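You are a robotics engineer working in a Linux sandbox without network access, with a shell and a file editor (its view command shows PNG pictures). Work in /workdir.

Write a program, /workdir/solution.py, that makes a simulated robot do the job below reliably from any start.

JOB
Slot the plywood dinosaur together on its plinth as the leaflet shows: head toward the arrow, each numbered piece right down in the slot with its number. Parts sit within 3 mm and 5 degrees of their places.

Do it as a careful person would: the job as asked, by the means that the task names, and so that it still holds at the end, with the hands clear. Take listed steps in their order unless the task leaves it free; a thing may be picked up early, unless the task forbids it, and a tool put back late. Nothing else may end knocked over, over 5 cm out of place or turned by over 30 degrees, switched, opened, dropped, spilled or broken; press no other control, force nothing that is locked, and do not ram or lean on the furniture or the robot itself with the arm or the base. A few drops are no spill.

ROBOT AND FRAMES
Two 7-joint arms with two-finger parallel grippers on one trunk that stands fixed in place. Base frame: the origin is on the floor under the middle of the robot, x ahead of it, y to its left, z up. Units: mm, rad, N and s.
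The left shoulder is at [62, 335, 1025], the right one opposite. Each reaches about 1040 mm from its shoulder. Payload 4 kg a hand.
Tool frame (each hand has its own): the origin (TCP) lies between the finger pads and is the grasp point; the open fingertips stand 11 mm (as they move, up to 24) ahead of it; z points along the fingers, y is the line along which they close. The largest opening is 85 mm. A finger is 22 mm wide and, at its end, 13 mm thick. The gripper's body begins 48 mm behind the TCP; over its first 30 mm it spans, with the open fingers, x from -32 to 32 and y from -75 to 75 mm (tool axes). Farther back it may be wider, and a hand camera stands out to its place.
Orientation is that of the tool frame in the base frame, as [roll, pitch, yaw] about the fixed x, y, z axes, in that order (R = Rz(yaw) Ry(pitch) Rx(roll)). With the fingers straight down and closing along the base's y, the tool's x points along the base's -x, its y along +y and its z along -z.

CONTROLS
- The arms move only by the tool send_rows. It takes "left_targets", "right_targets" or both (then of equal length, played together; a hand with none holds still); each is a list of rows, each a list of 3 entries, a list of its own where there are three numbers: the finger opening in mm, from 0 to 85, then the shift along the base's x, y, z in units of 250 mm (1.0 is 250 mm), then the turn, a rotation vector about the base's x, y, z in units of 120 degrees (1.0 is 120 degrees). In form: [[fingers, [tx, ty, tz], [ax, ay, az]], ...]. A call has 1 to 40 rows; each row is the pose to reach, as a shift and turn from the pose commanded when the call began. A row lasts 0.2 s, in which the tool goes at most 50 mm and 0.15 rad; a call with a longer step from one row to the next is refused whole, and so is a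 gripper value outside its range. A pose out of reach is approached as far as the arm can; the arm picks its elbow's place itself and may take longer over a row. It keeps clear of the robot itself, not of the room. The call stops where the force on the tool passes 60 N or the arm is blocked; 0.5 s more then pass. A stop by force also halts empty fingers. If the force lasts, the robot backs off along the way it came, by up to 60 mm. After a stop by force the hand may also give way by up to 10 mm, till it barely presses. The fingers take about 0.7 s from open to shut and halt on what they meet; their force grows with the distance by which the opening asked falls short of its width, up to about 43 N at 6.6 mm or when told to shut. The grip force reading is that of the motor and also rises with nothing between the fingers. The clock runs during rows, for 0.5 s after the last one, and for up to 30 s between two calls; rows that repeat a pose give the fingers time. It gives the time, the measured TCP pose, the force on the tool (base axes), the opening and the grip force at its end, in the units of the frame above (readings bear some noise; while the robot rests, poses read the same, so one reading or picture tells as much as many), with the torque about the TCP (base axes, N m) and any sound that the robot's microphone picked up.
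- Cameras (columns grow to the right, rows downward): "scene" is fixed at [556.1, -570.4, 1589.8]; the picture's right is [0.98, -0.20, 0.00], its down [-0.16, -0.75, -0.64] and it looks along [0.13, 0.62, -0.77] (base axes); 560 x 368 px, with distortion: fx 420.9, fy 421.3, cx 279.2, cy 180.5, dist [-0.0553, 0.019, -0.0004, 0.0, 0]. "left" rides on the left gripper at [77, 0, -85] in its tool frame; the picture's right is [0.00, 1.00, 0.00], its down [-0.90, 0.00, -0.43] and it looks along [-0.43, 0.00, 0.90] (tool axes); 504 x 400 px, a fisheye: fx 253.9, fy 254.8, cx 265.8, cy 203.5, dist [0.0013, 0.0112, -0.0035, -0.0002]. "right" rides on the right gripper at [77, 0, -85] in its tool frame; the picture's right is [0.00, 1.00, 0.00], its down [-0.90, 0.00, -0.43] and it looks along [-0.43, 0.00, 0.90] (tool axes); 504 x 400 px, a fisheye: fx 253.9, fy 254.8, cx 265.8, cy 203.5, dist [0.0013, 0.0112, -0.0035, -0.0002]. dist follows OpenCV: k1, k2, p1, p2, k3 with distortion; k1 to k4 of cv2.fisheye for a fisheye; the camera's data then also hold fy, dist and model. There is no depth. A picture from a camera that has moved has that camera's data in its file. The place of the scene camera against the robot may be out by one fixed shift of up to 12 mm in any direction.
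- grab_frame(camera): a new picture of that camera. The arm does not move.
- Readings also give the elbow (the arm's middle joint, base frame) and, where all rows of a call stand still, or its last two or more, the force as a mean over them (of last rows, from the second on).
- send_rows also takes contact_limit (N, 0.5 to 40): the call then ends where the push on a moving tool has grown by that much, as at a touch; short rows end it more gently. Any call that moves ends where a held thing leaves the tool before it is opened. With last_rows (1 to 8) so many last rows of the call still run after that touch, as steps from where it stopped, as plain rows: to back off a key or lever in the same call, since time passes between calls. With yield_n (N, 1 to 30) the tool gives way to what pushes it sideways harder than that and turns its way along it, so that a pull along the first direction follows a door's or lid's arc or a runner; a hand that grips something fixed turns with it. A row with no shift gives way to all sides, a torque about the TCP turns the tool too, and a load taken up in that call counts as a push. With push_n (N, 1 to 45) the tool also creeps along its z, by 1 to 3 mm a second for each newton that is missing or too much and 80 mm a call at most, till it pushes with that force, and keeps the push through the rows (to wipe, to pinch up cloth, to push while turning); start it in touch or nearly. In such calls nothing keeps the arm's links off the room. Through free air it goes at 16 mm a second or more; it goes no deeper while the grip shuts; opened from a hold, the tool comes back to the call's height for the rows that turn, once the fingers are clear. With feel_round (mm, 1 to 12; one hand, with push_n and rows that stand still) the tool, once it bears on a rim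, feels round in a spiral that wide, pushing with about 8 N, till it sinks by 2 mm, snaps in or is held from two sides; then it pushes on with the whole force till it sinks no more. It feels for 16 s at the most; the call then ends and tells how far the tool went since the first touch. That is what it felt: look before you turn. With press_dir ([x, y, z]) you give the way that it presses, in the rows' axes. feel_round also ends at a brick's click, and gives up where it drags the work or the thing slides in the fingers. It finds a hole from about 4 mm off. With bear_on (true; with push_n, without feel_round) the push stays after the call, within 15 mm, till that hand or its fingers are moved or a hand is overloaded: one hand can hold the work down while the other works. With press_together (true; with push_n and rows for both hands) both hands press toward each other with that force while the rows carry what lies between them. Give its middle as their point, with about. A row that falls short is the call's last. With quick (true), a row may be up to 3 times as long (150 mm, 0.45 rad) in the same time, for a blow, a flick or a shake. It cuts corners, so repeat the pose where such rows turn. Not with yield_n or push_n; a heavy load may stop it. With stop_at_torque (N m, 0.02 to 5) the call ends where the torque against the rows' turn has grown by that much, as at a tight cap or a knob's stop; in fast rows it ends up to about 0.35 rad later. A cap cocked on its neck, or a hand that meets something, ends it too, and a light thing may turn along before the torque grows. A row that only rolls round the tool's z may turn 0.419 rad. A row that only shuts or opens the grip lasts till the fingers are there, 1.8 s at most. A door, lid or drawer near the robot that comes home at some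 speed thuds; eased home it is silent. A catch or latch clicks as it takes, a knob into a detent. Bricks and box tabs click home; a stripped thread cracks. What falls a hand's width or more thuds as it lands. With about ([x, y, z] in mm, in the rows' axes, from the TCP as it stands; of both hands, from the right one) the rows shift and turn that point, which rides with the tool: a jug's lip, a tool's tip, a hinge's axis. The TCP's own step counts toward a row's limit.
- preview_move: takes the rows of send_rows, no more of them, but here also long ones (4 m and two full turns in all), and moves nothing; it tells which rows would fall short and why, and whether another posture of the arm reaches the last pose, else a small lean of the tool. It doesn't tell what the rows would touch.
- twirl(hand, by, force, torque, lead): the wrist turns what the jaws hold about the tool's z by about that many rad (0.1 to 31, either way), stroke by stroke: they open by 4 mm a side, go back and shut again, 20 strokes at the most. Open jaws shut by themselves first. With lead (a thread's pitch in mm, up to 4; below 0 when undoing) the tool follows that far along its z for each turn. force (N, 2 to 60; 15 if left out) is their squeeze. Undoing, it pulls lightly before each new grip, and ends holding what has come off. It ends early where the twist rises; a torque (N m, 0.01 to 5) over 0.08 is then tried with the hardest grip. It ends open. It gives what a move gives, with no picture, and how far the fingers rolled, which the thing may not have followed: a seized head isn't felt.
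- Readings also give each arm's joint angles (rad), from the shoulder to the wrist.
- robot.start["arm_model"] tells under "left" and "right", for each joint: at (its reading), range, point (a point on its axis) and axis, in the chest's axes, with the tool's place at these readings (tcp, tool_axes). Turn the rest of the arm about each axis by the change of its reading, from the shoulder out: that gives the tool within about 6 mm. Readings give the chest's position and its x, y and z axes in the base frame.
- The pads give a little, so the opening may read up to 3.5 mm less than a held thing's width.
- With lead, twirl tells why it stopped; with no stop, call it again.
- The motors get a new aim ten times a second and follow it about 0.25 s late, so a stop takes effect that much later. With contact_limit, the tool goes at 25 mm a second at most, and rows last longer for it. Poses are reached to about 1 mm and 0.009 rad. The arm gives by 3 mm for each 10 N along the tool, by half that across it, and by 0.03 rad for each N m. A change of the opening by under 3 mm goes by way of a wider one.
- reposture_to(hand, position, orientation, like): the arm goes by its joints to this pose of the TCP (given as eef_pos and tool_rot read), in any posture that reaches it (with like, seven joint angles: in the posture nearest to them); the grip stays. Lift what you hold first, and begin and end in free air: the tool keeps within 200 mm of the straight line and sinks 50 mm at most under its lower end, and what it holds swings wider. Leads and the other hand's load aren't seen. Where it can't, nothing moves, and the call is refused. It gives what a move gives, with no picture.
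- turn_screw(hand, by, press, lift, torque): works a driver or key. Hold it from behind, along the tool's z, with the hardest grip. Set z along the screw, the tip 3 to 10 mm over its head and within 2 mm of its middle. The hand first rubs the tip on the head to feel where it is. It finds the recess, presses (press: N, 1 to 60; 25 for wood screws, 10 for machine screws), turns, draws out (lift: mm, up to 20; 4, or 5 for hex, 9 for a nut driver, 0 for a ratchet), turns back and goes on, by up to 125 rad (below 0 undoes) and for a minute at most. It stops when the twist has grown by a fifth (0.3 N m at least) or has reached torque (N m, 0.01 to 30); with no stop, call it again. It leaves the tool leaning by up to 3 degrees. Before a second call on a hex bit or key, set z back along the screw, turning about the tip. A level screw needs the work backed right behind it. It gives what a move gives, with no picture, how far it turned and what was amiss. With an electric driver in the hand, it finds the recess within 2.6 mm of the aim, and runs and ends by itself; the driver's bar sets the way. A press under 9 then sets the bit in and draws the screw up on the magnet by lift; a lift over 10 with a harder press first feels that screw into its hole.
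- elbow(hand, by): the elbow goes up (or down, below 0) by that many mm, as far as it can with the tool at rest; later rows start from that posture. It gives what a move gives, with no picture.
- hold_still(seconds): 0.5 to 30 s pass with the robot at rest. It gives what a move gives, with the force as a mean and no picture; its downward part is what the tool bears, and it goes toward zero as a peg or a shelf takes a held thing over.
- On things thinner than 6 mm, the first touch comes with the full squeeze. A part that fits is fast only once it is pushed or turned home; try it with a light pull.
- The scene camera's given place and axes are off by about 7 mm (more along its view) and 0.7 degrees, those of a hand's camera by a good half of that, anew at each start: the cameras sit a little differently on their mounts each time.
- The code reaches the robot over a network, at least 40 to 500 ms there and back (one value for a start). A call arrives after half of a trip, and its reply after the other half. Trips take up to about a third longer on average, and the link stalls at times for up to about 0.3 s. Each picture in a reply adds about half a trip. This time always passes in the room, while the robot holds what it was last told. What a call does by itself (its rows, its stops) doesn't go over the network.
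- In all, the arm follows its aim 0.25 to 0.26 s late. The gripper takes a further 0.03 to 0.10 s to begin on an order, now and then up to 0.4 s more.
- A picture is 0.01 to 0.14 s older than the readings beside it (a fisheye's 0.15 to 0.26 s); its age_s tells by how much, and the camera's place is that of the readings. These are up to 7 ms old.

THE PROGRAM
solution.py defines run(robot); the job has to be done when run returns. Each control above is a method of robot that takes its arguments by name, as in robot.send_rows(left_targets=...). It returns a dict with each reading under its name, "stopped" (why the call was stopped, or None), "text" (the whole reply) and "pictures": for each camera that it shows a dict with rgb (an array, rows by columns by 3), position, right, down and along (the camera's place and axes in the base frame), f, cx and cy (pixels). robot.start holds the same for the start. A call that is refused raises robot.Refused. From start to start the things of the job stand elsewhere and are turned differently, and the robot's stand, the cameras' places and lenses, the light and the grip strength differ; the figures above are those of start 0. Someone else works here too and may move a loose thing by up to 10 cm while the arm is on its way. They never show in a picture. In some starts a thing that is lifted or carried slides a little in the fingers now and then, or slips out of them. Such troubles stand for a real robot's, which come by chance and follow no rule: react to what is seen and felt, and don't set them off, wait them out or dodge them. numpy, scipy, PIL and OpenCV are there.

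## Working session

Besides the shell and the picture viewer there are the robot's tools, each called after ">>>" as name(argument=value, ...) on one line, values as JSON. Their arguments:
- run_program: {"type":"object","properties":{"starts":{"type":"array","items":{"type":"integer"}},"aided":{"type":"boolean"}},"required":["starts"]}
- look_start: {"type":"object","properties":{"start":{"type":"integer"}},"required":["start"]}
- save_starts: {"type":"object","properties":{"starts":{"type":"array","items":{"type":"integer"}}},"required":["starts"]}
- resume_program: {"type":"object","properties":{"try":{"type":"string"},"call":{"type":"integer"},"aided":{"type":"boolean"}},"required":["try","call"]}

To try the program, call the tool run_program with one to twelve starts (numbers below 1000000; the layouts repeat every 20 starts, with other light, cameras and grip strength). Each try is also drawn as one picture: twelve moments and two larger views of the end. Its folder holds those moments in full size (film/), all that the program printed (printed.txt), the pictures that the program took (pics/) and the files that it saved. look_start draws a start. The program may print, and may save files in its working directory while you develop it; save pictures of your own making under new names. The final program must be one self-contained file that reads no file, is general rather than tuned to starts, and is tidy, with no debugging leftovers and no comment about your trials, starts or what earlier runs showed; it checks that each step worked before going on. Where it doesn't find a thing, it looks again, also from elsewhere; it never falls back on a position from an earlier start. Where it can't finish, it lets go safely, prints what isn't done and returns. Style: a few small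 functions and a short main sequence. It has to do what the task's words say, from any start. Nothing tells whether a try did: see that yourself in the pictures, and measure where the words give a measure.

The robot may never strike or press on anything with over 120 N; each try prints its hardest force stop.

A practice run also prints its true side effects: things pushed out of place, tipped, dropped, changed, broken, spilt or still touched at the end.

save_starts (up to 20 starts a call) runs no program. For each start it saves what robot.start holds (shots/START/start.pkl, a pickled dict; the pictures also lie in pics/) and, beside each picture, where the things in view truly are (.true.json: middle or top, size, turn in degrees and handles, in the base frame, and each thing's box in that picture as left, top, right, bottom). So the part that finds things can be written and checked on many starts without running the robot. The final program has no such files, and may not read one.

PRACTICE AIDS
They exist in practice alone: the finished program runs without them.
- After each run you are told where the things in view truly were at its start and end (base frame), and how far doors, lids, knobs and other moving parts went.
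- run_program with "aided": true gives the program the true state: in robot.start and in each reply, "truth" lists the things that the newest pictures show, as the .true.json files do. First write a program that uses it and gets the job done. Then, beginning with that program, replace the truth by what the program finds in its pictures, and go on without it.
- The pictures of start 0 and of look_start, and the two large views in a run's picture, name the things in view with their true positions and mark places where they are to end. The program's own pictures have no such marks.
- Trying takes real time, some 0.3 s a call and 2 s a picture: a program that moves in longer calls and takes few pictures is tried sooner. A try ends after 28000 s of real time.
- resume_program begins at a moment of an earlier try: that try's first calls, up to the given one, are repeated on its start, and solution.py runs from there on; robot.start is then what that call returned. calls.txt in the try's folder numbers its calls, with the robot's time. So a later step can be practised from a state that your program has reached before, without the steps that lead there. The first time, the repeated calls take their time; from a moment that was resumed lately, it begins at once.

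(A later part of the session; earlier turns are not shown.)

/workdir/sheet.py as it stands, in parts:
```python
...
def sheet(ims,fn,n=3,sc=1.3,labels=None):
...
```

View /workdir/v/a.png

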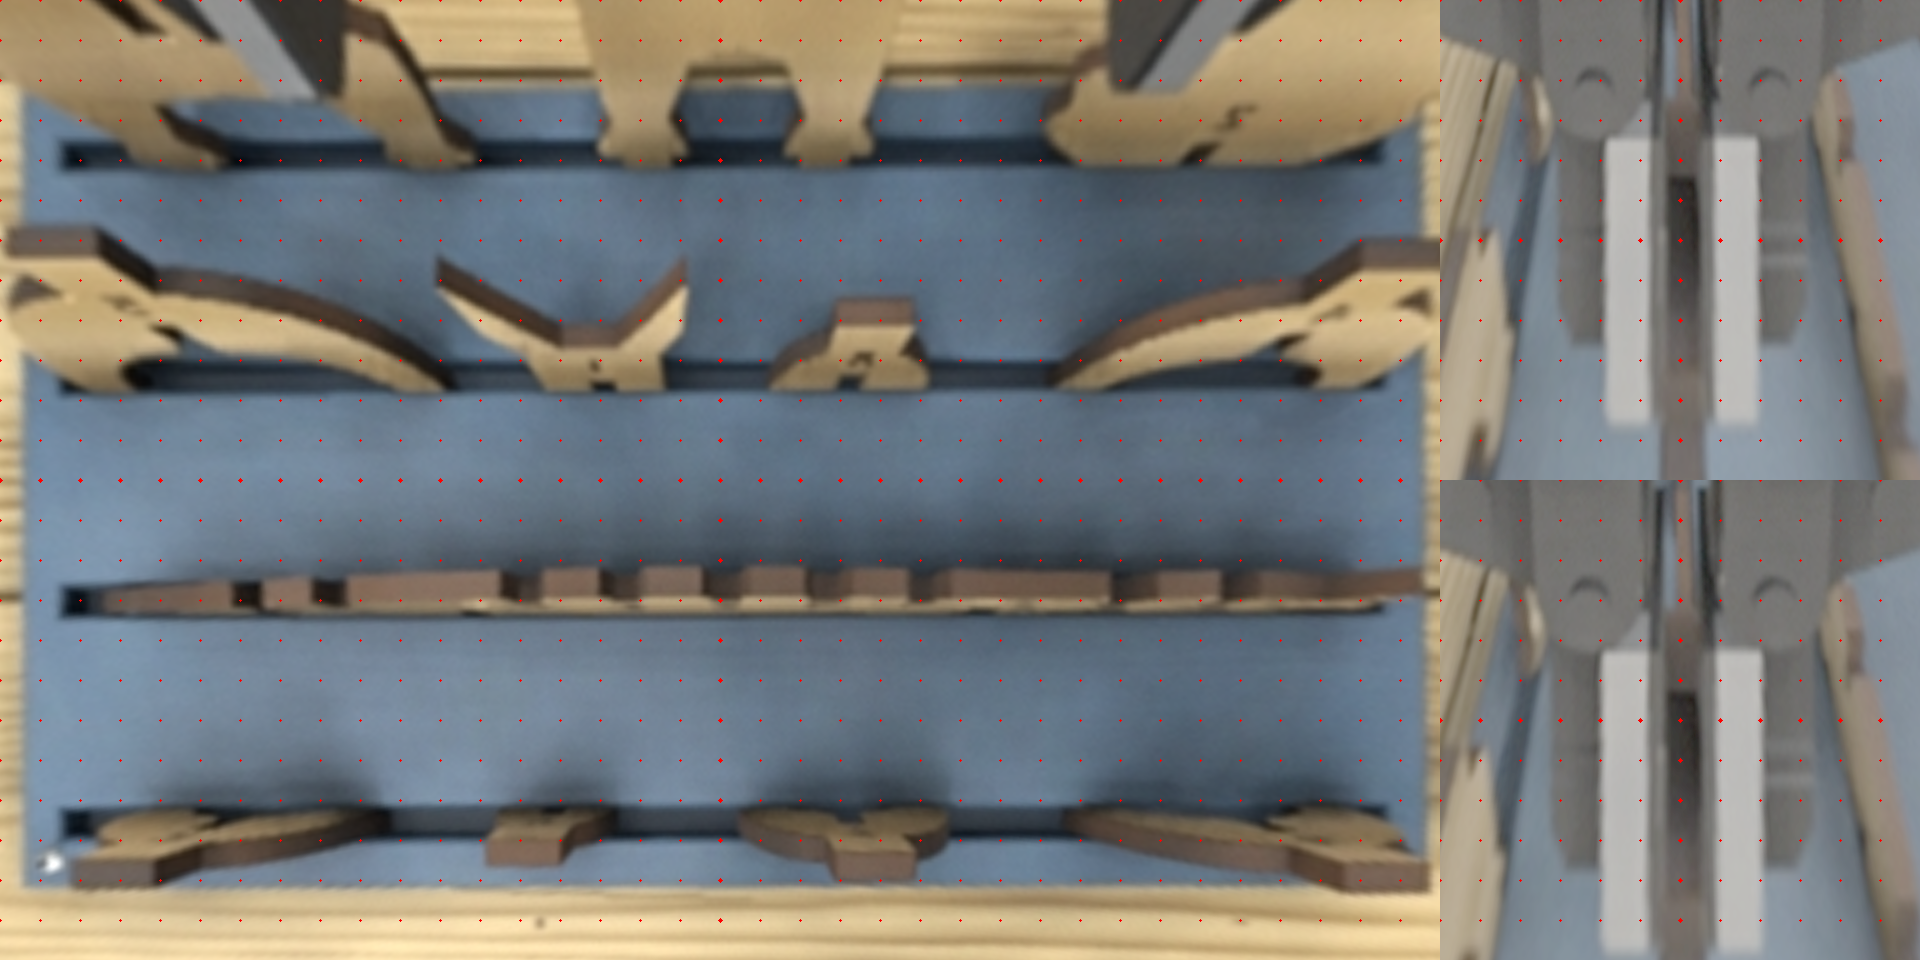

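```bash
cd /workdir; ls; ls src runs; cat src/a_head.py; cat src/b_kit.py; cat src/c_vision.py
```

```text
base.py
cal0.py
cal17R.npy
e1.py
e2.py
e3.py
mv.py
pics
runs
shape0.py
shape1.py
shape2.py
shape3.py
shape4.py
shape5.py
sheet.py
shots
showposes.pkl
solution.py
src
start0
tab.py
v
views.pkl
runs:
002_start17
003_start17
004_start17
005_start17
006_start17

src:
a_head.py
b_kit.py
c_vision.py
"""Slots the plywood dinosaur together on its plinth."""
import cv2
import numpy as np
from scipy.optimize import least_squares
from scipy.spatial.transform import Rotation


# ---------------------------------------------------------------- poses (4 x 4 matrices)

def pose(xyz=(0, 0, 0), turn=(0, 0, 0)):
    m = np.eye(4)
    m[:3, :3], m[:3, 3] = Rotation.from_rotvec(turn).as_matrix(), xyz
    return m


def shift(x=0, y=0, z=0):
    return pose((x, y, z))


def spin(x=0, y=0, z=0):
    return pose(turn=(x, y, z))


def apply(m, points):
    return np.asarray(points) @ m[:3, :3].T + m[:3, 3]


def turn_of(m):
    return Rotation.from_matrix(m[:3, :3]).as_rotvec()


def heading(m):
    return np.arctan2(m[1, 0], m[0, 0])


def unit(v):
    return v / (np.linalg.norm(v, axis=-1, keepdims=True) + 1e-9)


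inv = np.linalg.inv


# ---------------------------------------------------------------- the kit, as cut (mm)

def notch(x, floor, left, right):
    """A slot's outline, walked from its left lip to its right one; the lips stand at these heights."""
    lean = 4 * np.sign(floor - left)
    return [(x - 4.7, left), (x - 3.2, left + lean), (x - 3.2, floor),
            (x + 3.2, floor), (x + 3.2, right + lean), (x + 4.7, right)]


def mirrored(half):
    return [*half, *[(-x, y) for x, y in half[::-1] if x]]


def arc(a, x, y):
    """Part of an ellipse from (a, 0) up to (x, y)."""
    angles = np.linspace(0, np.arccos(x / a), 7)
    return list(zip(a * np.cos(angles), y * np.sin(angles) / np.sin(angles[-1])))


def rib(wide, high, neck, floor, gap=0, arch=0):
    under = arc(gap, 4.7, arch)[:-1][::-1] if gap else []
    return mirrored(notch(0, floor, arch, arch)[3:] + under + arc(wide, 8, neck) + [(8, high)])


def leg(foot, crotch):
    half = [(0, crotch + 4), (foot - 12, crotch), (foot - 6.5, 26.5), (foot - 9, 15), (foot - 9, 12), (foot - 6, 12),
            (foot - 6, 1), (foot - 5, 0), (foot + 5, 0), (foot + 6, 1), (foot + 6, 12), (foot + 11, 12), (foot + 11, 15),
            (foot + 7, 24), (foot + 9, 50), (foot + 9, 66), (foot + 1, 73), (foot + 1, 87)]
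    return mirrored(half + notch(0, 70, 87, 87)[:2:-1])


# ---------------------------------------------------------------- seeing

class Slab:
    """An outline in the x-y plane (anticlockwise), drawn out along z; marks are dark patches on its top."""

    def __init__(self, outline, thick=6.0, marks=(), step=2.5):
        self.outline, self.thick = np.array(outline, float), thick
        self.rim = self.samples([self.outline], step)
        self.marks = self.samples([np.array(m, float)[::-1] for m in marks], 1.2) if marks else None
        self.low = np.append(self.outline.min(0), -thick / 2)
        self.high = np.append(self.outline.max(0), thick / 2)
        solid = np.zeros((2 * (self.high - self.low)[1::-1] + 2).astype(int), np.uint8)
        cv2.fillPoly(solid, [np.int32(16 * (self.outline - self.low[:2]))], 1, shift=3)
        self.solid = cv2.erode(solid, np.ones((3, 3)), borderValue=0) > 0

    @staticmethod
    def samples(loops, step):
        """Points along the loops, and the outward normal at each."""
        rows = []
        for loop in loops:
            for a, b in zip(loop, np.roll(loop, -1, 0)):
                n = int(np.linalg.norm(b - a) / step + 0.3)
                dx, dy = unit(b - a)
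                rows += [[*(a + (b - a) * (k + 1) / (n + 1)), 0, dy, -dx, 0] for k in range(n)]
        return np.hsplit(np.array(rows), 2)

    def hides(self, eye, points):
        """Which points lie behind this slab as seen from the eye (all in its own frame)."""
        ray = points - eye + 1e-9
        a, b = (self.low - eye) / ray, (self.high - eye) / ray
        enter = np.maximum(np.minimum(a, b).max(1), 0)
        leave = np.minimum(np.maximum(a, b).min(1), 1 - 1.0 / np.linalg.norm(ray, axis=1))
        hidden = enter < leave
        along = np.linspace(enter[hidden], leave[hidden], 8)[..., None]
        cells = (2 * (eye + along * ray[hidden] - self.low) + 0.5).astype(int)
        hidden[hidden] = self.solid[cells[..., 1], cells[..., 0]].any(0)
        return hidden

    def edges(self, eye, thinnest):
        """Rows of [point, tangent, way to the darker side, channel] for the edges that face the eye.

        The cut walls are burnt dark (channel 0); a face with no wall in sight ends where the wood's colour does (1).
        """
        near = np.array([0, 0, np.sign(eye[2])])
        points, normals = self.rim
        ray = unit(eye - points)
        wall = self.thick * (ray * normals).sum(1) > thinnest * np.linalg.norm(eye - points, axis=1)
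        face = abs(eye[2]) > self.thick / 2 + 0.15 * np.linalg.norm(eye - points, axis=1)
        sets = [(points[wall], normals[wall], side, -side, 0) for side in (near, -near)]
        sets.append((points[face & ~wall], normals[face & ~wall], near, normals[face & ~wall], 1))
        if self.marks and near[2] > 0:
            sets.append((*self.marks, near, self.marks[1], 0))
        return np.vstack([np.c_[p + side * self.thick / 2, np.cross([0, 0, 1], n), way + 0 * p, np.full(len(p), channel)]
                          for p, n, side, way, channel in sets])


class Picture:
    """One picture of a hand camera, with the hands that stand in it."""

    def __init__(self, data, hands=()):
        self.data, self.hands = data, list(hands)
        self.nominal = pose(data["position"])
        self.nominal[:3, :3] = Rotation.from_matrix(np.c_[data["right"], data["down"], data["along"]]).as_matrix()
        self.eye = self.nominal
        r, g, b = np.moveaxis(np.float32(data["rgb"]), 2, 0)
        level = cv2.GaussianBlur((r + g + b) / 3, (0, 0), 12) + 15
        self.channels = np.dstack([(g + b) / 2, r - b]) / level[..., None]
        lit = cv2.dilate(np.uint8(r + g + b > 12), np.ones((3, 3)))
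        self.inside = cv2.erode(lit, np.ones((13, 13)), borderValue=0).astype(np.float32)

    def project(self, points, eye=None):
        x, y, z = np.moveaxis(apply(inv(self.eye if eye is None else eye), points), -1, 0)
        r = np.hypot(x, y) + 1e-9
        angle = np.arctan2(r, z)
        scale = angle * np.polyval([*self.data["dist"][::-1], 1], angle ** 2) / r
        return np.stack([self.data["f"] * x * scale + self.data["cx"], self.data["fy"] * y * scale + self.data["cy"]], -1)

    @staticmethod
    def read(image, pixels):
        return cv2.remap(image, np.float32(pixels), None, cv2.INTER_LINEAR)

    def edges(self, slab, at, others=()):
        """The slab's edges that nothing hides: points and ways across them (its own frame), and channels."""
        eye = apply(inv(at), self.eye[:3, 3])
        rows = slab.edges(eye, 1.5 / self.data["f"])
        points, tangents, ways, channels = rows[:, :3], rows[:, 3:6], rows[:, 6:9], rows[:, 9].astype(int)
        across = unit(np.cross(tangents, points - eye))
        across *= np.sign((across * ways).sum(1))[:, None]
        seen = self.read(self.inside, self.project(apply(at, points))[None])[0] > 0.5 if len(rows) else np.zeros(0, bool)
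        seen &= ~slab.hides(eye, points)
        for other, there in [*others, *self.hands]:
            if other is not slab:
                into = inv(there) @ at
                for side in (-0.6, 0.6):
                    seen &= ~other.hides(apply(into, eye), apply(into, points + side * across))
        return points[seen], across[seen], channels[seen]

    def match(self, slab, at, others, reach):
        """Looks for each edge within reach (pixels); gives its points, normals, the pixels found and weights."""
        points, across, channels = self.edges(slab, at, others)
        if len(points) == 0:
            return points, np.zeros((0, 2)), np.zeros((0, 2)), np.zeros(0)
        pixels = self.project(apply(at, points))
        normals = unit(self.project(apply(at, points + 0.1 * across)) - pixels)
        steps = np.arange(-reach - 1.5, reach + 1.6, 0.5)
        profile = self.read(self.channels, pixels[:, None] + steps[:, None] * normals[:, None])
        rows = np.arange(len(points))
        profile = profile[rows, :, channels]
        fall, steps = profile[:, :-4] - profile[:, 4:], steps[3:-3]
        peak = (fall[:, 1:-1] >= fall[:, :-2]) & (fall[:, 1:-1] > fall[:, 2:])
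        best = np.argmax(peak * np.minimum(fall[:, 1:-1], 0.3) / (1 + (steps / reach) ** 2), 1)
        a, b, c = (fall[rows, best + k] for k in range(3))
        found = steps[best] + np.clip(0.25 * (a - c) / np.minimum(a - 2 * b + c, -1e-6), -0.25, 0.25)
        weights = peak[rows, best] * np.clip((b - 0.05) / 0.12, 0, 1)
        return points, normals, pixels + found[:, None] * normals, weights


def fit(pictures, scene, spread, reaches=(5, 3, 2, 1.5), others=()):
    """Finds the numbers x (each 0 give or take its spread) for which scene(x) fits the pictures' edges.

    scene(x) gives each picture's camera pose and a list of (slab, pose). Returns x and, for each slab,
    how many of its edge points were found in place and how many should show.
    """
    spread = np.array(spread, float)
    x = np.zeros(len(spread))
    for reach in reaches:
        eyes, things = scene(x * spread)
        matches = []
        for i, (picture, eye) in enumerate(zip(pictures, eyes)):
            picture.eye = eye
            matches += [(i, k, *picture.match(*thing, [*things, *others], reach)) for k, thing in enumerate(things)]

        def misses(x):
            eyes, things = scene(x * spread)
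            return [((pictures[i].project(apply(things[k][1], points), eyes[i]) - found) * normals).sum(1)
                    for i, k, points, normals, found, _ in matches]

        weights = np.concatenate([m[-1] for m in matches])
        for _ in range(3):
            miss = np.concatenate(misses(x))
            slopes = np.array([(np.concatenate(misses(x + step)) - miss) / 1e-3 for step in 1e-3 * np.eye(len(x))])
            trusted = slopes * weights / (1 + (miss / (0.3 * reach)) ** 2)
            x -= np.linalg.solve(trusted @ slopes.T + np.eye(len(x)), trusted @ miss + x)
    counts = np.zeros((len(things), 2))
    for (_, k, *_, weights), miss in zip(matches, misses(x)):
        counts[k] += weights @ (abs(miss) < 0.8), len(miss)
    return x * spread, counts
```

```bash
cd /workdir; cat mv.py; cat base.py; cat sheet.py; cat e3.py; cat shape1.py; cat shape4.py
```

```text
import numpy as np, cv2, pickle
from scipy.spatial.transform import Rotation as Rot
CAM_P=np.array([77.,0,-85]); 
CAM_R=np.array([[0,1,0],[-0.9031,0,-0.4294],[-0.4294,0,0.9031]]).T  # cols right,down,along in tool
LOG=[]
class Arm:
    def __init__(s,robot,h):
        s.r,s.h=robot,h; s.g=85.; s.take(robot.start)
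    def take(s,o):
        s.o=o; s.p=np.array(o[s.h+'_eef_pos'],float); s.R=Rot.from_euler('xyz',o[s.h+'_tool_rot']); s.q=np.array(o[s.h+'_joint angles'])
        for l in o['text'].split('\n'):
            if 'reach' in l or 'sound' in l or 'heard' in l: print('   !',l)
        if o['stopped']: print('   STOP',o['stopped'])
        return o
    def go(s,p=None,R=None,g=None,step=45,rest=0,**kw):
        p=s.p if p is None else np.array(p,float); R=s.R if R is None else R; g=s.g if g is None else g
        d=p-s.p; w=(R*s.R.inv()).as_rotvec()
        n=max(1,int(np.ceil(max(np.linalg.norm(d)/step,np.linalg.norm(w)/0.14))))
        rows=[[float(g),list(d*k/n/250),list(w*k/n/np.radians(120))] for k in range(1,n+1)]
        s.g=g
        return s.take(s.r.send_rows(**{s.h+'_targets':rows+rows[-1:]*rest},**kw))
    def fine(s,p,R,n=3,v=False):
        for k in range(n):
            s.go(p,R,rest=1)
            e=s.p-p; w=(s.R*R.inv()).as_rotvec()
            if v: print('   err',np.round(e,1),np.round(w,3))
            if np.linalg.norm(e)<0.35 and np.linalg.norm(w)<0.004: break
    def grip(s,g,n=1):
        s.g=g; return s.take(s.r.send_rows(**{s.h+'_targets':[[float(g),[0,0,0],[0,0,0]]]*n}))
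    def jump(s,p,R,like=None):
        kw={} if like is None else dict(like=list(map(float,like)))
        return s.take(s.r.reposture_to(hand=s.h,position=list(map(float,p)),orientation=list(map(float,R.as_euler('xyz'))),**kw))
    def snap(s,tag):
        o=s.r.grab_frame(camera=s.h); LOG.append((tag,s.h,o,s.o)); return o
def campose(pos,along,down):
    along=np.array(along,float);along/=np.linalg.norm(along); down=np.array(down,float); down-=along*(down@along); down/=np.linalg.norm(down)
    C=np.array([np.cross(down,along),down,along]).T
    R=Rot.from_matrix(C@CAM_R.T)
    return np.array(pos)-R.apply(CAM_P),R
def down(yaw,tilt=0): return Rot.from_euler('z',yaw)*Rot.from_euler('xyz',[np.pi,0,np.pi])*Rot.from_euler('y',tilt)
def truth(o,name):
    for t in o['truth']:
        if t['name']==name: return t
import numpy as np, cv2, pickle
from scipy.spatial.transform import Rotation as Rot

def project(cam, P):
    P=np.asarray(P,float); d=P-np.asarray(cam['position'])
    x,y,z=d@np.asarray(cam['right']),d@np.asarray(cam['down']),d@np.asarray(cam['along'])
    k=cam['dist']
    if cam['model']=='fisheye':
        r=np.hypot(x,y)+1e-12; t=np.arctan2(r,z); t2=t*t
        s=t*(1+t2*(k[0]+t2*(k[1]+t2*(k[2]+t2*k[3]))))/r
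        u,v=x*s,y*s
    else:
        a,b=x/z,y/z; r2=a*a+b*b; s=1+r2*(k[0]+r2*(k[1]+r2*k[4]))
        u=a*s+2*k[2]*a*b+k[3]*(r2+2*a*a); v=b*s+k[2]*(r2+2*b*b)+2*k[3]*a*b
    return np.stack([cam['f']*u+cam['cx'],cam['fy']*v+cam['cy']],-1)
def rays(cam, uv):
    uv=np.asarray(uv,float).reshape(-1,1,2)
    K=np.array([[cam['f'],0,cam['cx']],[0,cam['fy'],cam['cy']],[0,0,1]])
    D=np.array(cam['dist'],float)
    n=(cv2.fisheye.undistortPoints(uv,K,D) if cam['model']=='fisheye' else cv2.undistortPoints(uv,K,D)).reshape(-1,2)
    d=n[:,:1]*np.asarray(cam['right'])+n[:,1:]*np.asarray(cam['down'])+np.asarray(cam['along'])
    return d/np.linalg.norm(d,axis=1,keepdims=True)
def onz(cam,uv,z):
    d=rays(cam,uv); p=np.asarray(cam['position']); return p+d*((z-p[2])/d[:,2:])
def adj(cam,c):
    A=np.array([cam['right'],cam['down'],cam['along']]).T
    B=A@Rot.from_rotvec(c[3:6]).as_matrix(); d=dict(cam); d['position']=cam['position']+A@c[:3]; d['right'],d['down'],d['along']=B.T; return d
def rect(cam,org,ex,ey,w,h,s):
    X,Y=np.meshgrid(np.arange(-w,w,s)+s/2,np.arange(-h,h,s)+s/2)
    uv=project(cam,org+X[...,None]*ex+Y[...,None]*ey).astype(np.float32)
    return cv2.remap(cam['rgb'],uv[...,0],uv[...,1],cv2.INTER_CUBIC)
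import pickle,sys,numpy as np
from PIL import Image, ImageDraw
def sheet(ims,fn,n=3,sc=1.3,labels=None):
    h,w=ims[0].shape[:2]; w,h=int(w*sc),int(h*sc)
    W=Image.new('RGB',(w*n,h*((len(ims)+n-1)//n)))
    for i,t in enumerate(ims):
        im=Image.fromarray(t).resize((w,h),Image.BICUBIC)
        if labels: ImageDraw.Draw(im).text((4,4),labels[i],fill=(255,0,255))
        W.paste(im,((i%n)*w,(i//n)*h))
    W.save(fn)
def run(robot):
    L,R=Arm(robot,'left'),Arm(robot,'right')
    T={t['name']:t for t in robot.start['truth']}
    p,Rm=campose((600,-140,985),(0,0.9031,-0.4294),(0,0,-1))
    R.jump(p,Rm); print(R.p,R.q)
    d=np.radians
    L.go((600,125,950),down(d(90)),g=26)
    for name,tilt in [('hind leg piece',30),('fore leg piece',20),('neck frill',15),('belly rib',15),('horn piece',10),('large tail bone',0),('chest rib',0),('dinosaur spine',0),('shoulder rib',0),('small tail bone',0),('loin rib',0),('flank rib',0)]:
        t=T[name]; top=t['foot_top_z'][1]; Rg=down(d(90),d(tilt)); z=Rg.apply([0,0,1])
        depth={'horn piece':40,'dinosaur spine':18}.get(name,13)
        tip=np.array([t['centre'][0],t['centre'][1],top-depth]); g=tip-24*z
        L.go([g[0],g[1],900],Rg,g=26); L.fine(g+[0,0,depth+8],Rg,2); L.snap(name+' pre'); L.go(g,Rg,step=15); L.fine(g,Rg,2)
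        o=L.grip(0,2); print(name,np.round(L.p-g,1),L.q,o['left_grip_width'],o['left_finger_force'],o['left_ft_force'])
        g=L.p.copy()
        L.go(g+[0,0,20],Rg,step=8); L.go([g[0],g[1],930],Rg); L.snap(name+' own')
        Rs=down(d(180),d(tilt)); off=Rot.from_euler('z',d(90)).apply(g-np.array(t['centre']))
        for dx in ([-100,-35,35,100] if 'spine' in name else [0]):
            L.go(np.array([600+dx,-20,985])+off,Rs,rest=2); R.snap(name+' show'); LOG.append((name+' hold','left',dict(g=g,Rg=Rg.as_matrix(),t=t),L.o))
        L.go([g[0],g[1],930],Rg); L.go(g+[0,0,20],Rg); L.fine(g+[0,0,14],Rg,3); o=L.go(g-[0,0,1],Rg,step=3,contact_limit=5); print('  back',np.round(L.p-g,1),o['left_ft_force'],o['left_grip_width'])
        L.grip(26,2); L.go([g[0],g[1],900],Rg)
    pickle.dump(LOG,open('log.pkl','wb'))
exec(open('src/a_head.py').read()+open('src/b_kit.py').read()+open('src/c_vision.py').read())
import pickle, base
from PIL import Image
V=pickle.load(open('views.pkl','rb'))
S={'hind leg piece':leg(30,42),'fore leg piece':leg(22,44.5),
'belly rib':rib(45,77,61.5,49,33,33.5),'chest rib':rib(38,70,55,42,27,27),'shoulder rib':rib(30,60,45,32,19,17),
'flank rib':rib(34,65,49.5,36.5,22.5,21.5),'loin rib':rib(26,55,39.5,27,15,11.5),'large tail bone':rib(20,46,29.5,18),'small tail bone':rib(15,42,24,13.5),
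'neck frill':mirrored(notch(0,16,0,0)[3:]+[(20.5,0),(37,16),(43,23),(39.3,30),(41.5,38.5),(35,43.5),(34.2,52),(26,55),(23,62.5),(14.5,62.5),(8.3,68),(0,65)]),
'horn piece':mirrored(notch(0,14,0,0)[3:]+[(15,0),(15,30),(21,44),(23,66),(14,48),(8,38),(0,38)])}
def tile(pic,at,sl,w=50,z0=-5,z1=95,s=0.2,x0=0):
    X,Y=np.meshgrid(np.arange(-w,w,s)+s/2+x0,np.arange(z1,z0,-s)-s/2)
    side=np.sign(apply(inv(at),pic.eye[:3,3])[2])*3
    im=cv2.remap(pic.data['rgb'],np.float32(pic.project(apply(at,np.dstack([X,Y,X*0+side])))),None,cv2.INTER_CUBIC)
    P=np.c_[(sl.outline[:,0]-x0+w)/s-.5,(z1-sl.outline[:,1])/s-.5]
    cv2.polylines(im,[np.int32(P*16)],True,(255,0,0),1,cv2.LINE_AA,4); return im
if __name__=='__main__':
  T=[]; out={}
  for n,cam,org,ex,ez in V:
    if n not in S: continue
    at=np.eye(4); at[:3,0]=ex; at[:3,1]=ez; at[:3,2]=np.cross(ex,ez); at[:3,3]=org; at=at@shift(0,{'hind leg piece':-8,'horn piece':-4.5,'large tail bone':-2}.get(n,0),-3)
    pic=Picture(cam); sl=Slab(S[n])
    f=lambda x:([pic.nominal],[(sl,at@pose(x[:3],[0,0,x[3]]))])
    x,c=fit([pic],f,[3,3,2,.03]); print(n,np.round(x,3),c); out[n]=f(x)[1][0][1]
    T.append(tile(pic,out[n],sl))
  T.append(T[0]*0); pickle.dump(out,open('showposes.pkl','wb'))
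  Image.fromarray(np.vstack([np.hstack(T[k:k+4]) for k in (0,4,8)])).save('v/a.png')
exec(open('shape2.py').read().split("if __name__=='__main__':\n import")[0])
tops=[(-109.4,28.9,40.2,41),(-87.2,26,39.3,39.3),(-42,33.9,45.7,47.7),(-21,37,49.1,50.3),(0,39,51.5,51.8),(21,38.1,51.2,50.3),(42,35.4,48.6,46.8),(87.5,23.6,37.7,34.6),(109.4,16.4,30.9,27)]
rest=[(-140.4,49),(-143.4,30.4),(-153.4,20.8),(-155.4,8.7),(-147,13.7),(-132,12.5),(-146,6.5),(-129,2.6),(-102,2.8),(-91,6.5),(-80,0),(78,0),(89,3),(154,3),(156,6.5),(63,43),(-63,42),(-131.8,35),(17.6,17.6)]
def spine(v):
    t=v[:36].reshape(9,4); r=[tuple(a) for a in v[36:].reshape(-1,2)]
    N=lambda k:notch(*t[k])[::-1]
    return r[:11]+notch(-63,r[18][0],0,0)+notch(63,r[18][1],0,0)+r[11:15]+N(8)+N(7)+[r[15]]+N(6)+N(5)+N(4)+N(3)+N(2)+[r[16]]+N(1)+N(0)+[r[17]]
v0=np.r_[np.ravel(tops),np.ravel(rest)]; v=v0.copy()
for it in range(2):
  Q=[]
  for n,cam,org,ex,ez in [w for w in V if 'spine' in w[0]][:3]:
    at=np.eye(4); at[:3,0]=ex; at[:3,1]=ez; at[:3,2]=np.cross(ex,ez); at[:3,3]=org; at=at@shift(0,0,-3-0.9)
    pic=Picture(cam); sl=Slab(spine(v),step=0.7)
    f=lambda x:([pic.nominal],[(sl,at@pose(x[:3],[0,x[4],x[3]]))])
    x,c=fit([pic],f,[3,3,2,.03,.01]); at=f(x)[1][0][1]; q=contour(pic,at,sl,3); print(x.round(3),c)
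    e=apply(inv(at),pic.eye[:3,3]); Q.append(q[(abs(q[:,0]-e[0])<130)&~((abs(q[:,0])<16)&(q[:,1]>25))])
  r=least_squares(lambda x:np.concatenate([sdist(spine(x[12:]),rot(q*(1+x[9+i]),x[3*i:3*i+3])) for i,q in enumerate(Q)]+[(x[12:]-v0)*0.1]),np.r_[np.zeros(12),v],loss='cauchy',f_scale=0.2); v=r.x[12:]
  print(r.x[:12].round(4))
print(v[:36].reshape(9,4).round(1).tolist()); print(v[36:].reshape(-1,2).round(1).tolist())
sl=Slab(spine(v))
# rack views of the left camera
L=pickle.load(open('runs/004_start17/log.pkl','rb')); pics=[Picture(o['pictures']['left']) for t,o,q in L if t in('rack3','rack4','rack5')]
st=lambda x,y:shift(x,y,746)@spin(z=-np.pi/2)@spin(x=np.pi/2)
th=[(sl,st(643,125)),(Slab(leg(22,44)),st(755,129)),(Slab(S['horn piece']),st(699,96)),(Slab(S['neck frill']),st(755,243))]
f=lambda x:([p.nominal@pose(x[:3],x[3:6]) for p in pics],[(s,shift(*x[6:9])@a) for s,a in th])
x,c=fit(pics,f,[3,3,3,.007,.007,.007,1,1,1],(8,5,3,2,1.5)); print(x.round(3),c); e,th=f(x)
for p,ee in zip(pics,e): p.eye=ee
Image.fromarray(np.vstack([tile(pics[1],th[0][1],sl,160,-5,60,1/6),np.hstack([tile(pics[k],th[j][1],th[j][0],53.3,-5,95,1/6)[:,:640] for k,j in((1,1),(1,2),(0,3))])])).save('v/a.png')
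```

View /workdir/start0/pics/000_scene.png

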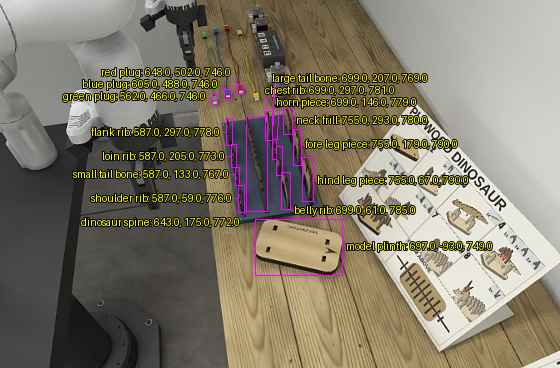

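```bash
cd /workdir; python - <<'E'
import pickle,numpy as np
from sheet import sheet
L=pickle.load(open('runs/004_start17/log.pkl','rb'))
print([t for t,_,_ in L])
ims=[];lab=[]
for t,o,q in L:
    if t.startswith('rack') or t.startswith('plinth'):
        for k,p in o['pictures'].items():
            ims.append(p['rgb']);lab.append(t+' '+str(np.round(p['position'])))
sheet(ims[:12],'v/a.png',4,0.95,lab)
for s in range(20):
    S=pickle.load(open(f'shots/{s}/start.pkl','rb'))
    print(s,np.round(S['left_eef_pos']),np.round(S['left_tool_rot'],2),np.round(S['right_eef_pos']),np.round(S['right_tool_rot'],2),np.round(S['chest position']))
E
ls runs/006_start17; cat runs/006_start17/printed.txt | head -50
```

```text
['plinth0', 'plinth1', 'plinth2', 'plinth3', 'leaf0', 'leaf1', 'leaf2', 'leaf3', 'leaf4', 'leaf5', 'leaf6', 'leaf7', 'leaf8', 'leaf9', 'leaf10', 'rack0', 'rack1', 'rack2', 'rack3', 'rack4', 'rack5', 'rack6', 'rack7', 'rack8']
0 [518. 353. 987.] [ 3.14  0.   -3.14] [ 445. -116. 1072.] [3.14 0.   3.14] [  -0.   -0. 1025.]
1 [ 421.  185. 1087.] [-3.14  0.   -3.14] [ 497. -220.  982.] [-3.14  0.    3.14] [   0.    0. 1025.]
2 [ 448.  307. 1062.] [-3.14  0.   -3.14] [ 532. -110.  988.] [-3.14  0.    3.14] [  -0.    0. 1025.]
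3 [ 502.  209. 1047.] [-3.14  0.    3.14] [ 469. -275. 1063.] [-3.14  0.    3.14] [   0.   -0. 1025.]
4 [ 521.  156. 1034.] [-3.14  0.    3.14] [ 474. -267. 1025.] [-3.14  0.    3.14] [  -0.    0. 1025.]
5 [ 494.  226. 1050.] [-3.14  0.    3.14] [ 551. -299.  985.] [-3.14  0.    3.14] [  -0.   -0. 1025.]
6 [ 513.  178. 1017.] [3.14 0.   3.14] [ 474. -266. 1059.] [3.14 0.   3.14] [   0.    0. 1025.]
7 [485. 244. 991.] [3.14 0.   3.14] [ 502. -209. 1005.] [ 3.14  0.   -3.14] [   0.   -0. 1025.]
8 [ 448.  308. 1044.] [-3.14  0.    3.14] [ 454.  -75. 1061.] [-3.14  0.    3.14] [  -0.    0. 1025.]
9 [ 476.  374. 1031.] [3.14 0.   3.14] [ 535.  -99. 1014.] [3.14 0.   3.14] [   0.    0. 1025.]
10 [ 485.  245. 1022.] [-3.14  0.    3.14] [ 497. -220. 1052.] [-3.14  0.    3.14] [   0.    0. 1025.]
11 [ 513.  178. 1000.] [-3.14  0.   -3.14] [ 493. -228. 1058.] [3.14 0.   3.14] [  -0.   -0. 1025.]
12 [ 505.  371. 1035.] [-3.14  0.    3.14] [ 526. -136. 1022.] [ 3.14  0.   -3.14] [   0.    0. 1025.]
13 [ 492.  230. 1060.] [3.14 0.   3.14] [ 487. -242. 1047.] [-3.14  0.    3.14] [   0.    0. 1025.]
14 [ 524.  331. 1006.] [3.14 0.   3.14] [ 493. -230. 1011.] [-3.14  0.    3.14] [   0.    0. 1025.]
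15 [ 528.  261. 1008.] [3.14 0.   3.14] [ 483. -249.  998.] [3.14 0.   3.14] [   0.   -0. 1025.]
16 [ 497.  220. 1063.] [-3.14  0.    3.14] [ 490. -235. 1026.] [3.14 0.   3.14] [  -0.   -0. 1025.]
17 [ 482.  251. 1045.] [-3.14  0.   -3.14] [ 488. -239. 1032.] [-3.14  0.    3.14] [   0.    0. 1025.]
18 [ 420.  187. 1088.] [3.14 0.   3.14] [ 513. -181. 1039.] [-3.14  0.   -3.14] [   0.   -0. 1025.]
19 [ 432.  157. 1083.] [-3.14  0.    3.14] [ 520. -268.  999.] [-3.14  0.   -3.14] [   0.   -0. 1025.]
calls.txt
film
film.png
log.pkl
pics
printed.txt
solution.py
[599.7 -54.9 907.7] [-0.586  1.534 -1.084  1.436 -0.565  0.867  2.215]
hind leg piece [-0.2 -0.3  0.1] [ 0.154  1.262 -0.258  0.478 -0.278  1.299  1.412] 6.0 33.3 [-0.6, -0.1, 0.1]
   STOP stopped in row 4 (left hand): the force on the tool changed by as much as was asked; the commanded pose now lies on the row's line, as far along as the tool got
  back [ 0.8  0.1 10.2] [1.1, -0.2, 1.5] 6.0
fore leg piece [ 0.1 -1.   0.5] [ 0.082  1.199 -0.204  0.529 -0.152  1.372  1.447] 6.3 32.7 [-0.5, -0.9, -0.1]
   STOP stopped in row 6 (left hand): the force on the tool changed by as much as was asked; the commanded pose now lies on the row's line, as far along as the tool got
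  back [0.7 0.2 2.9] [-0.5, 1.3, 0.7] 6.3
neck frill [-0.7  0.5 -0.4] [-0.051  1.185 -0.197  0.595 -0.082  1.368  1.567] 5.7 33.0 [0.0, 0.7, 1.3]
  back [ 0.4 -0.6  0.1] [0.3, 0.4, 1.8] 5.7
belly rib [ 0.5 -0.2  1.6] [ 0.284  1.122 -0.213  0.707 -0.058  1.229  1.218] 5.9 32.3 [-0.2, 0.4, -0.5]
  back [-0.7 -0.4  0.2] [1.0, 0.3, 1.6] 5.9
horn piece [0.  0.1 0.1] [ 0.209  1.1   -0.159  0.864 -0.031  1.14   1.306] 6.0 32.9 [-0.4, 0.1, 0.3]
   STOP stopped in row 5 (left hand): the force on the tool changed by as much as was asked; the commanded pose now lies on the row's line, as far along as the tool got
  back [1.1 0.3 5.8] [0.0, 0.4, 0.2] 6.0
large tail bone [ 0.  -0.9 -0.4] [ 0.227  1.077 -0.101  0.867  0.096  1.201  1.258] 6.1 32.5 [0.3, 0.5, 0.6]
   STOP stopped in row 4 (left hand): the force on the tool changed by as much as was asked; the commanded pose now lies on the row's line, as far along as the tool got
  back [ 0.9  0.2 10.3] [-0.9, 0.4, -1.1] 6.1
chest rib [-0.6  0.1  0.1] [ 0.086  1.    -0.106  0.955  0.099  1.194  1.386] 6.1 32.3 [-0.7, 0.5, -0.5]
  back [ 1.6 -0.8  0.3] [-0.8, -0.4, 3.1] 6.1
dinosaur spine [0.  0.1 0. ] [ 0.293  0.965 -0.101  1.114  0.101  1.072  1.171] 6.1 33.3 [-0.3, 0.5, 0.6]
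   ! left hand out of reach, approached as far as the arm can: row 1 (row 1: joint 4 at its end (1 is at the shoulder); short by 35.0 mm and 0.0 rad)
  back [0.2 0.1 0. ] [-1.0, -0.6, 3.4] 6.1
shoulder rib [0.1 0.4 0.5] [ 0.143  1.176 -1.07   1.101  0.979  1.342  0.504] 5.9 32.3 [0.0, -0.4, 0.1]
   STOP stopped in row 6 (left hand): the force on the tool changed by as much as was asked; the commanded pose now lies on the row's line, as far along as the tool got
  back [0.5 0.1 0.1] [0.0, -0.4, 0.0] 5.9
small tail bone [-0.3 -0.5 -0.4] [-0.03   1.157 -1.079  1.29   1.012  1.251  0.504] 6.0 32.6 [0.4, 0.1, 0.2]
  back [0.7 0.3 0.2] [-0.5, -0.4, -0.3] 6.0
loin rib [-0.6 -0.8 -0.1] [-0.178  1.105 -1.086  1.384  0.991  1.241  0.581] 6.2 32.6 [0.5, 0.7, 0.3]
  back [-0.8 -2.   0. ] [1.4, 0.1, 3.4] 6.2
flank rib [ 1.4 -0.3  0.2] [-0.384  1.07  -1.115  1.468  0.99   1.227  0.709] 5.9 33.0 [1.0, -1.4, -1.0]
  back [-1.   0.3 -0.4] [-1.3, 0.9, 3.9] 5.9
```

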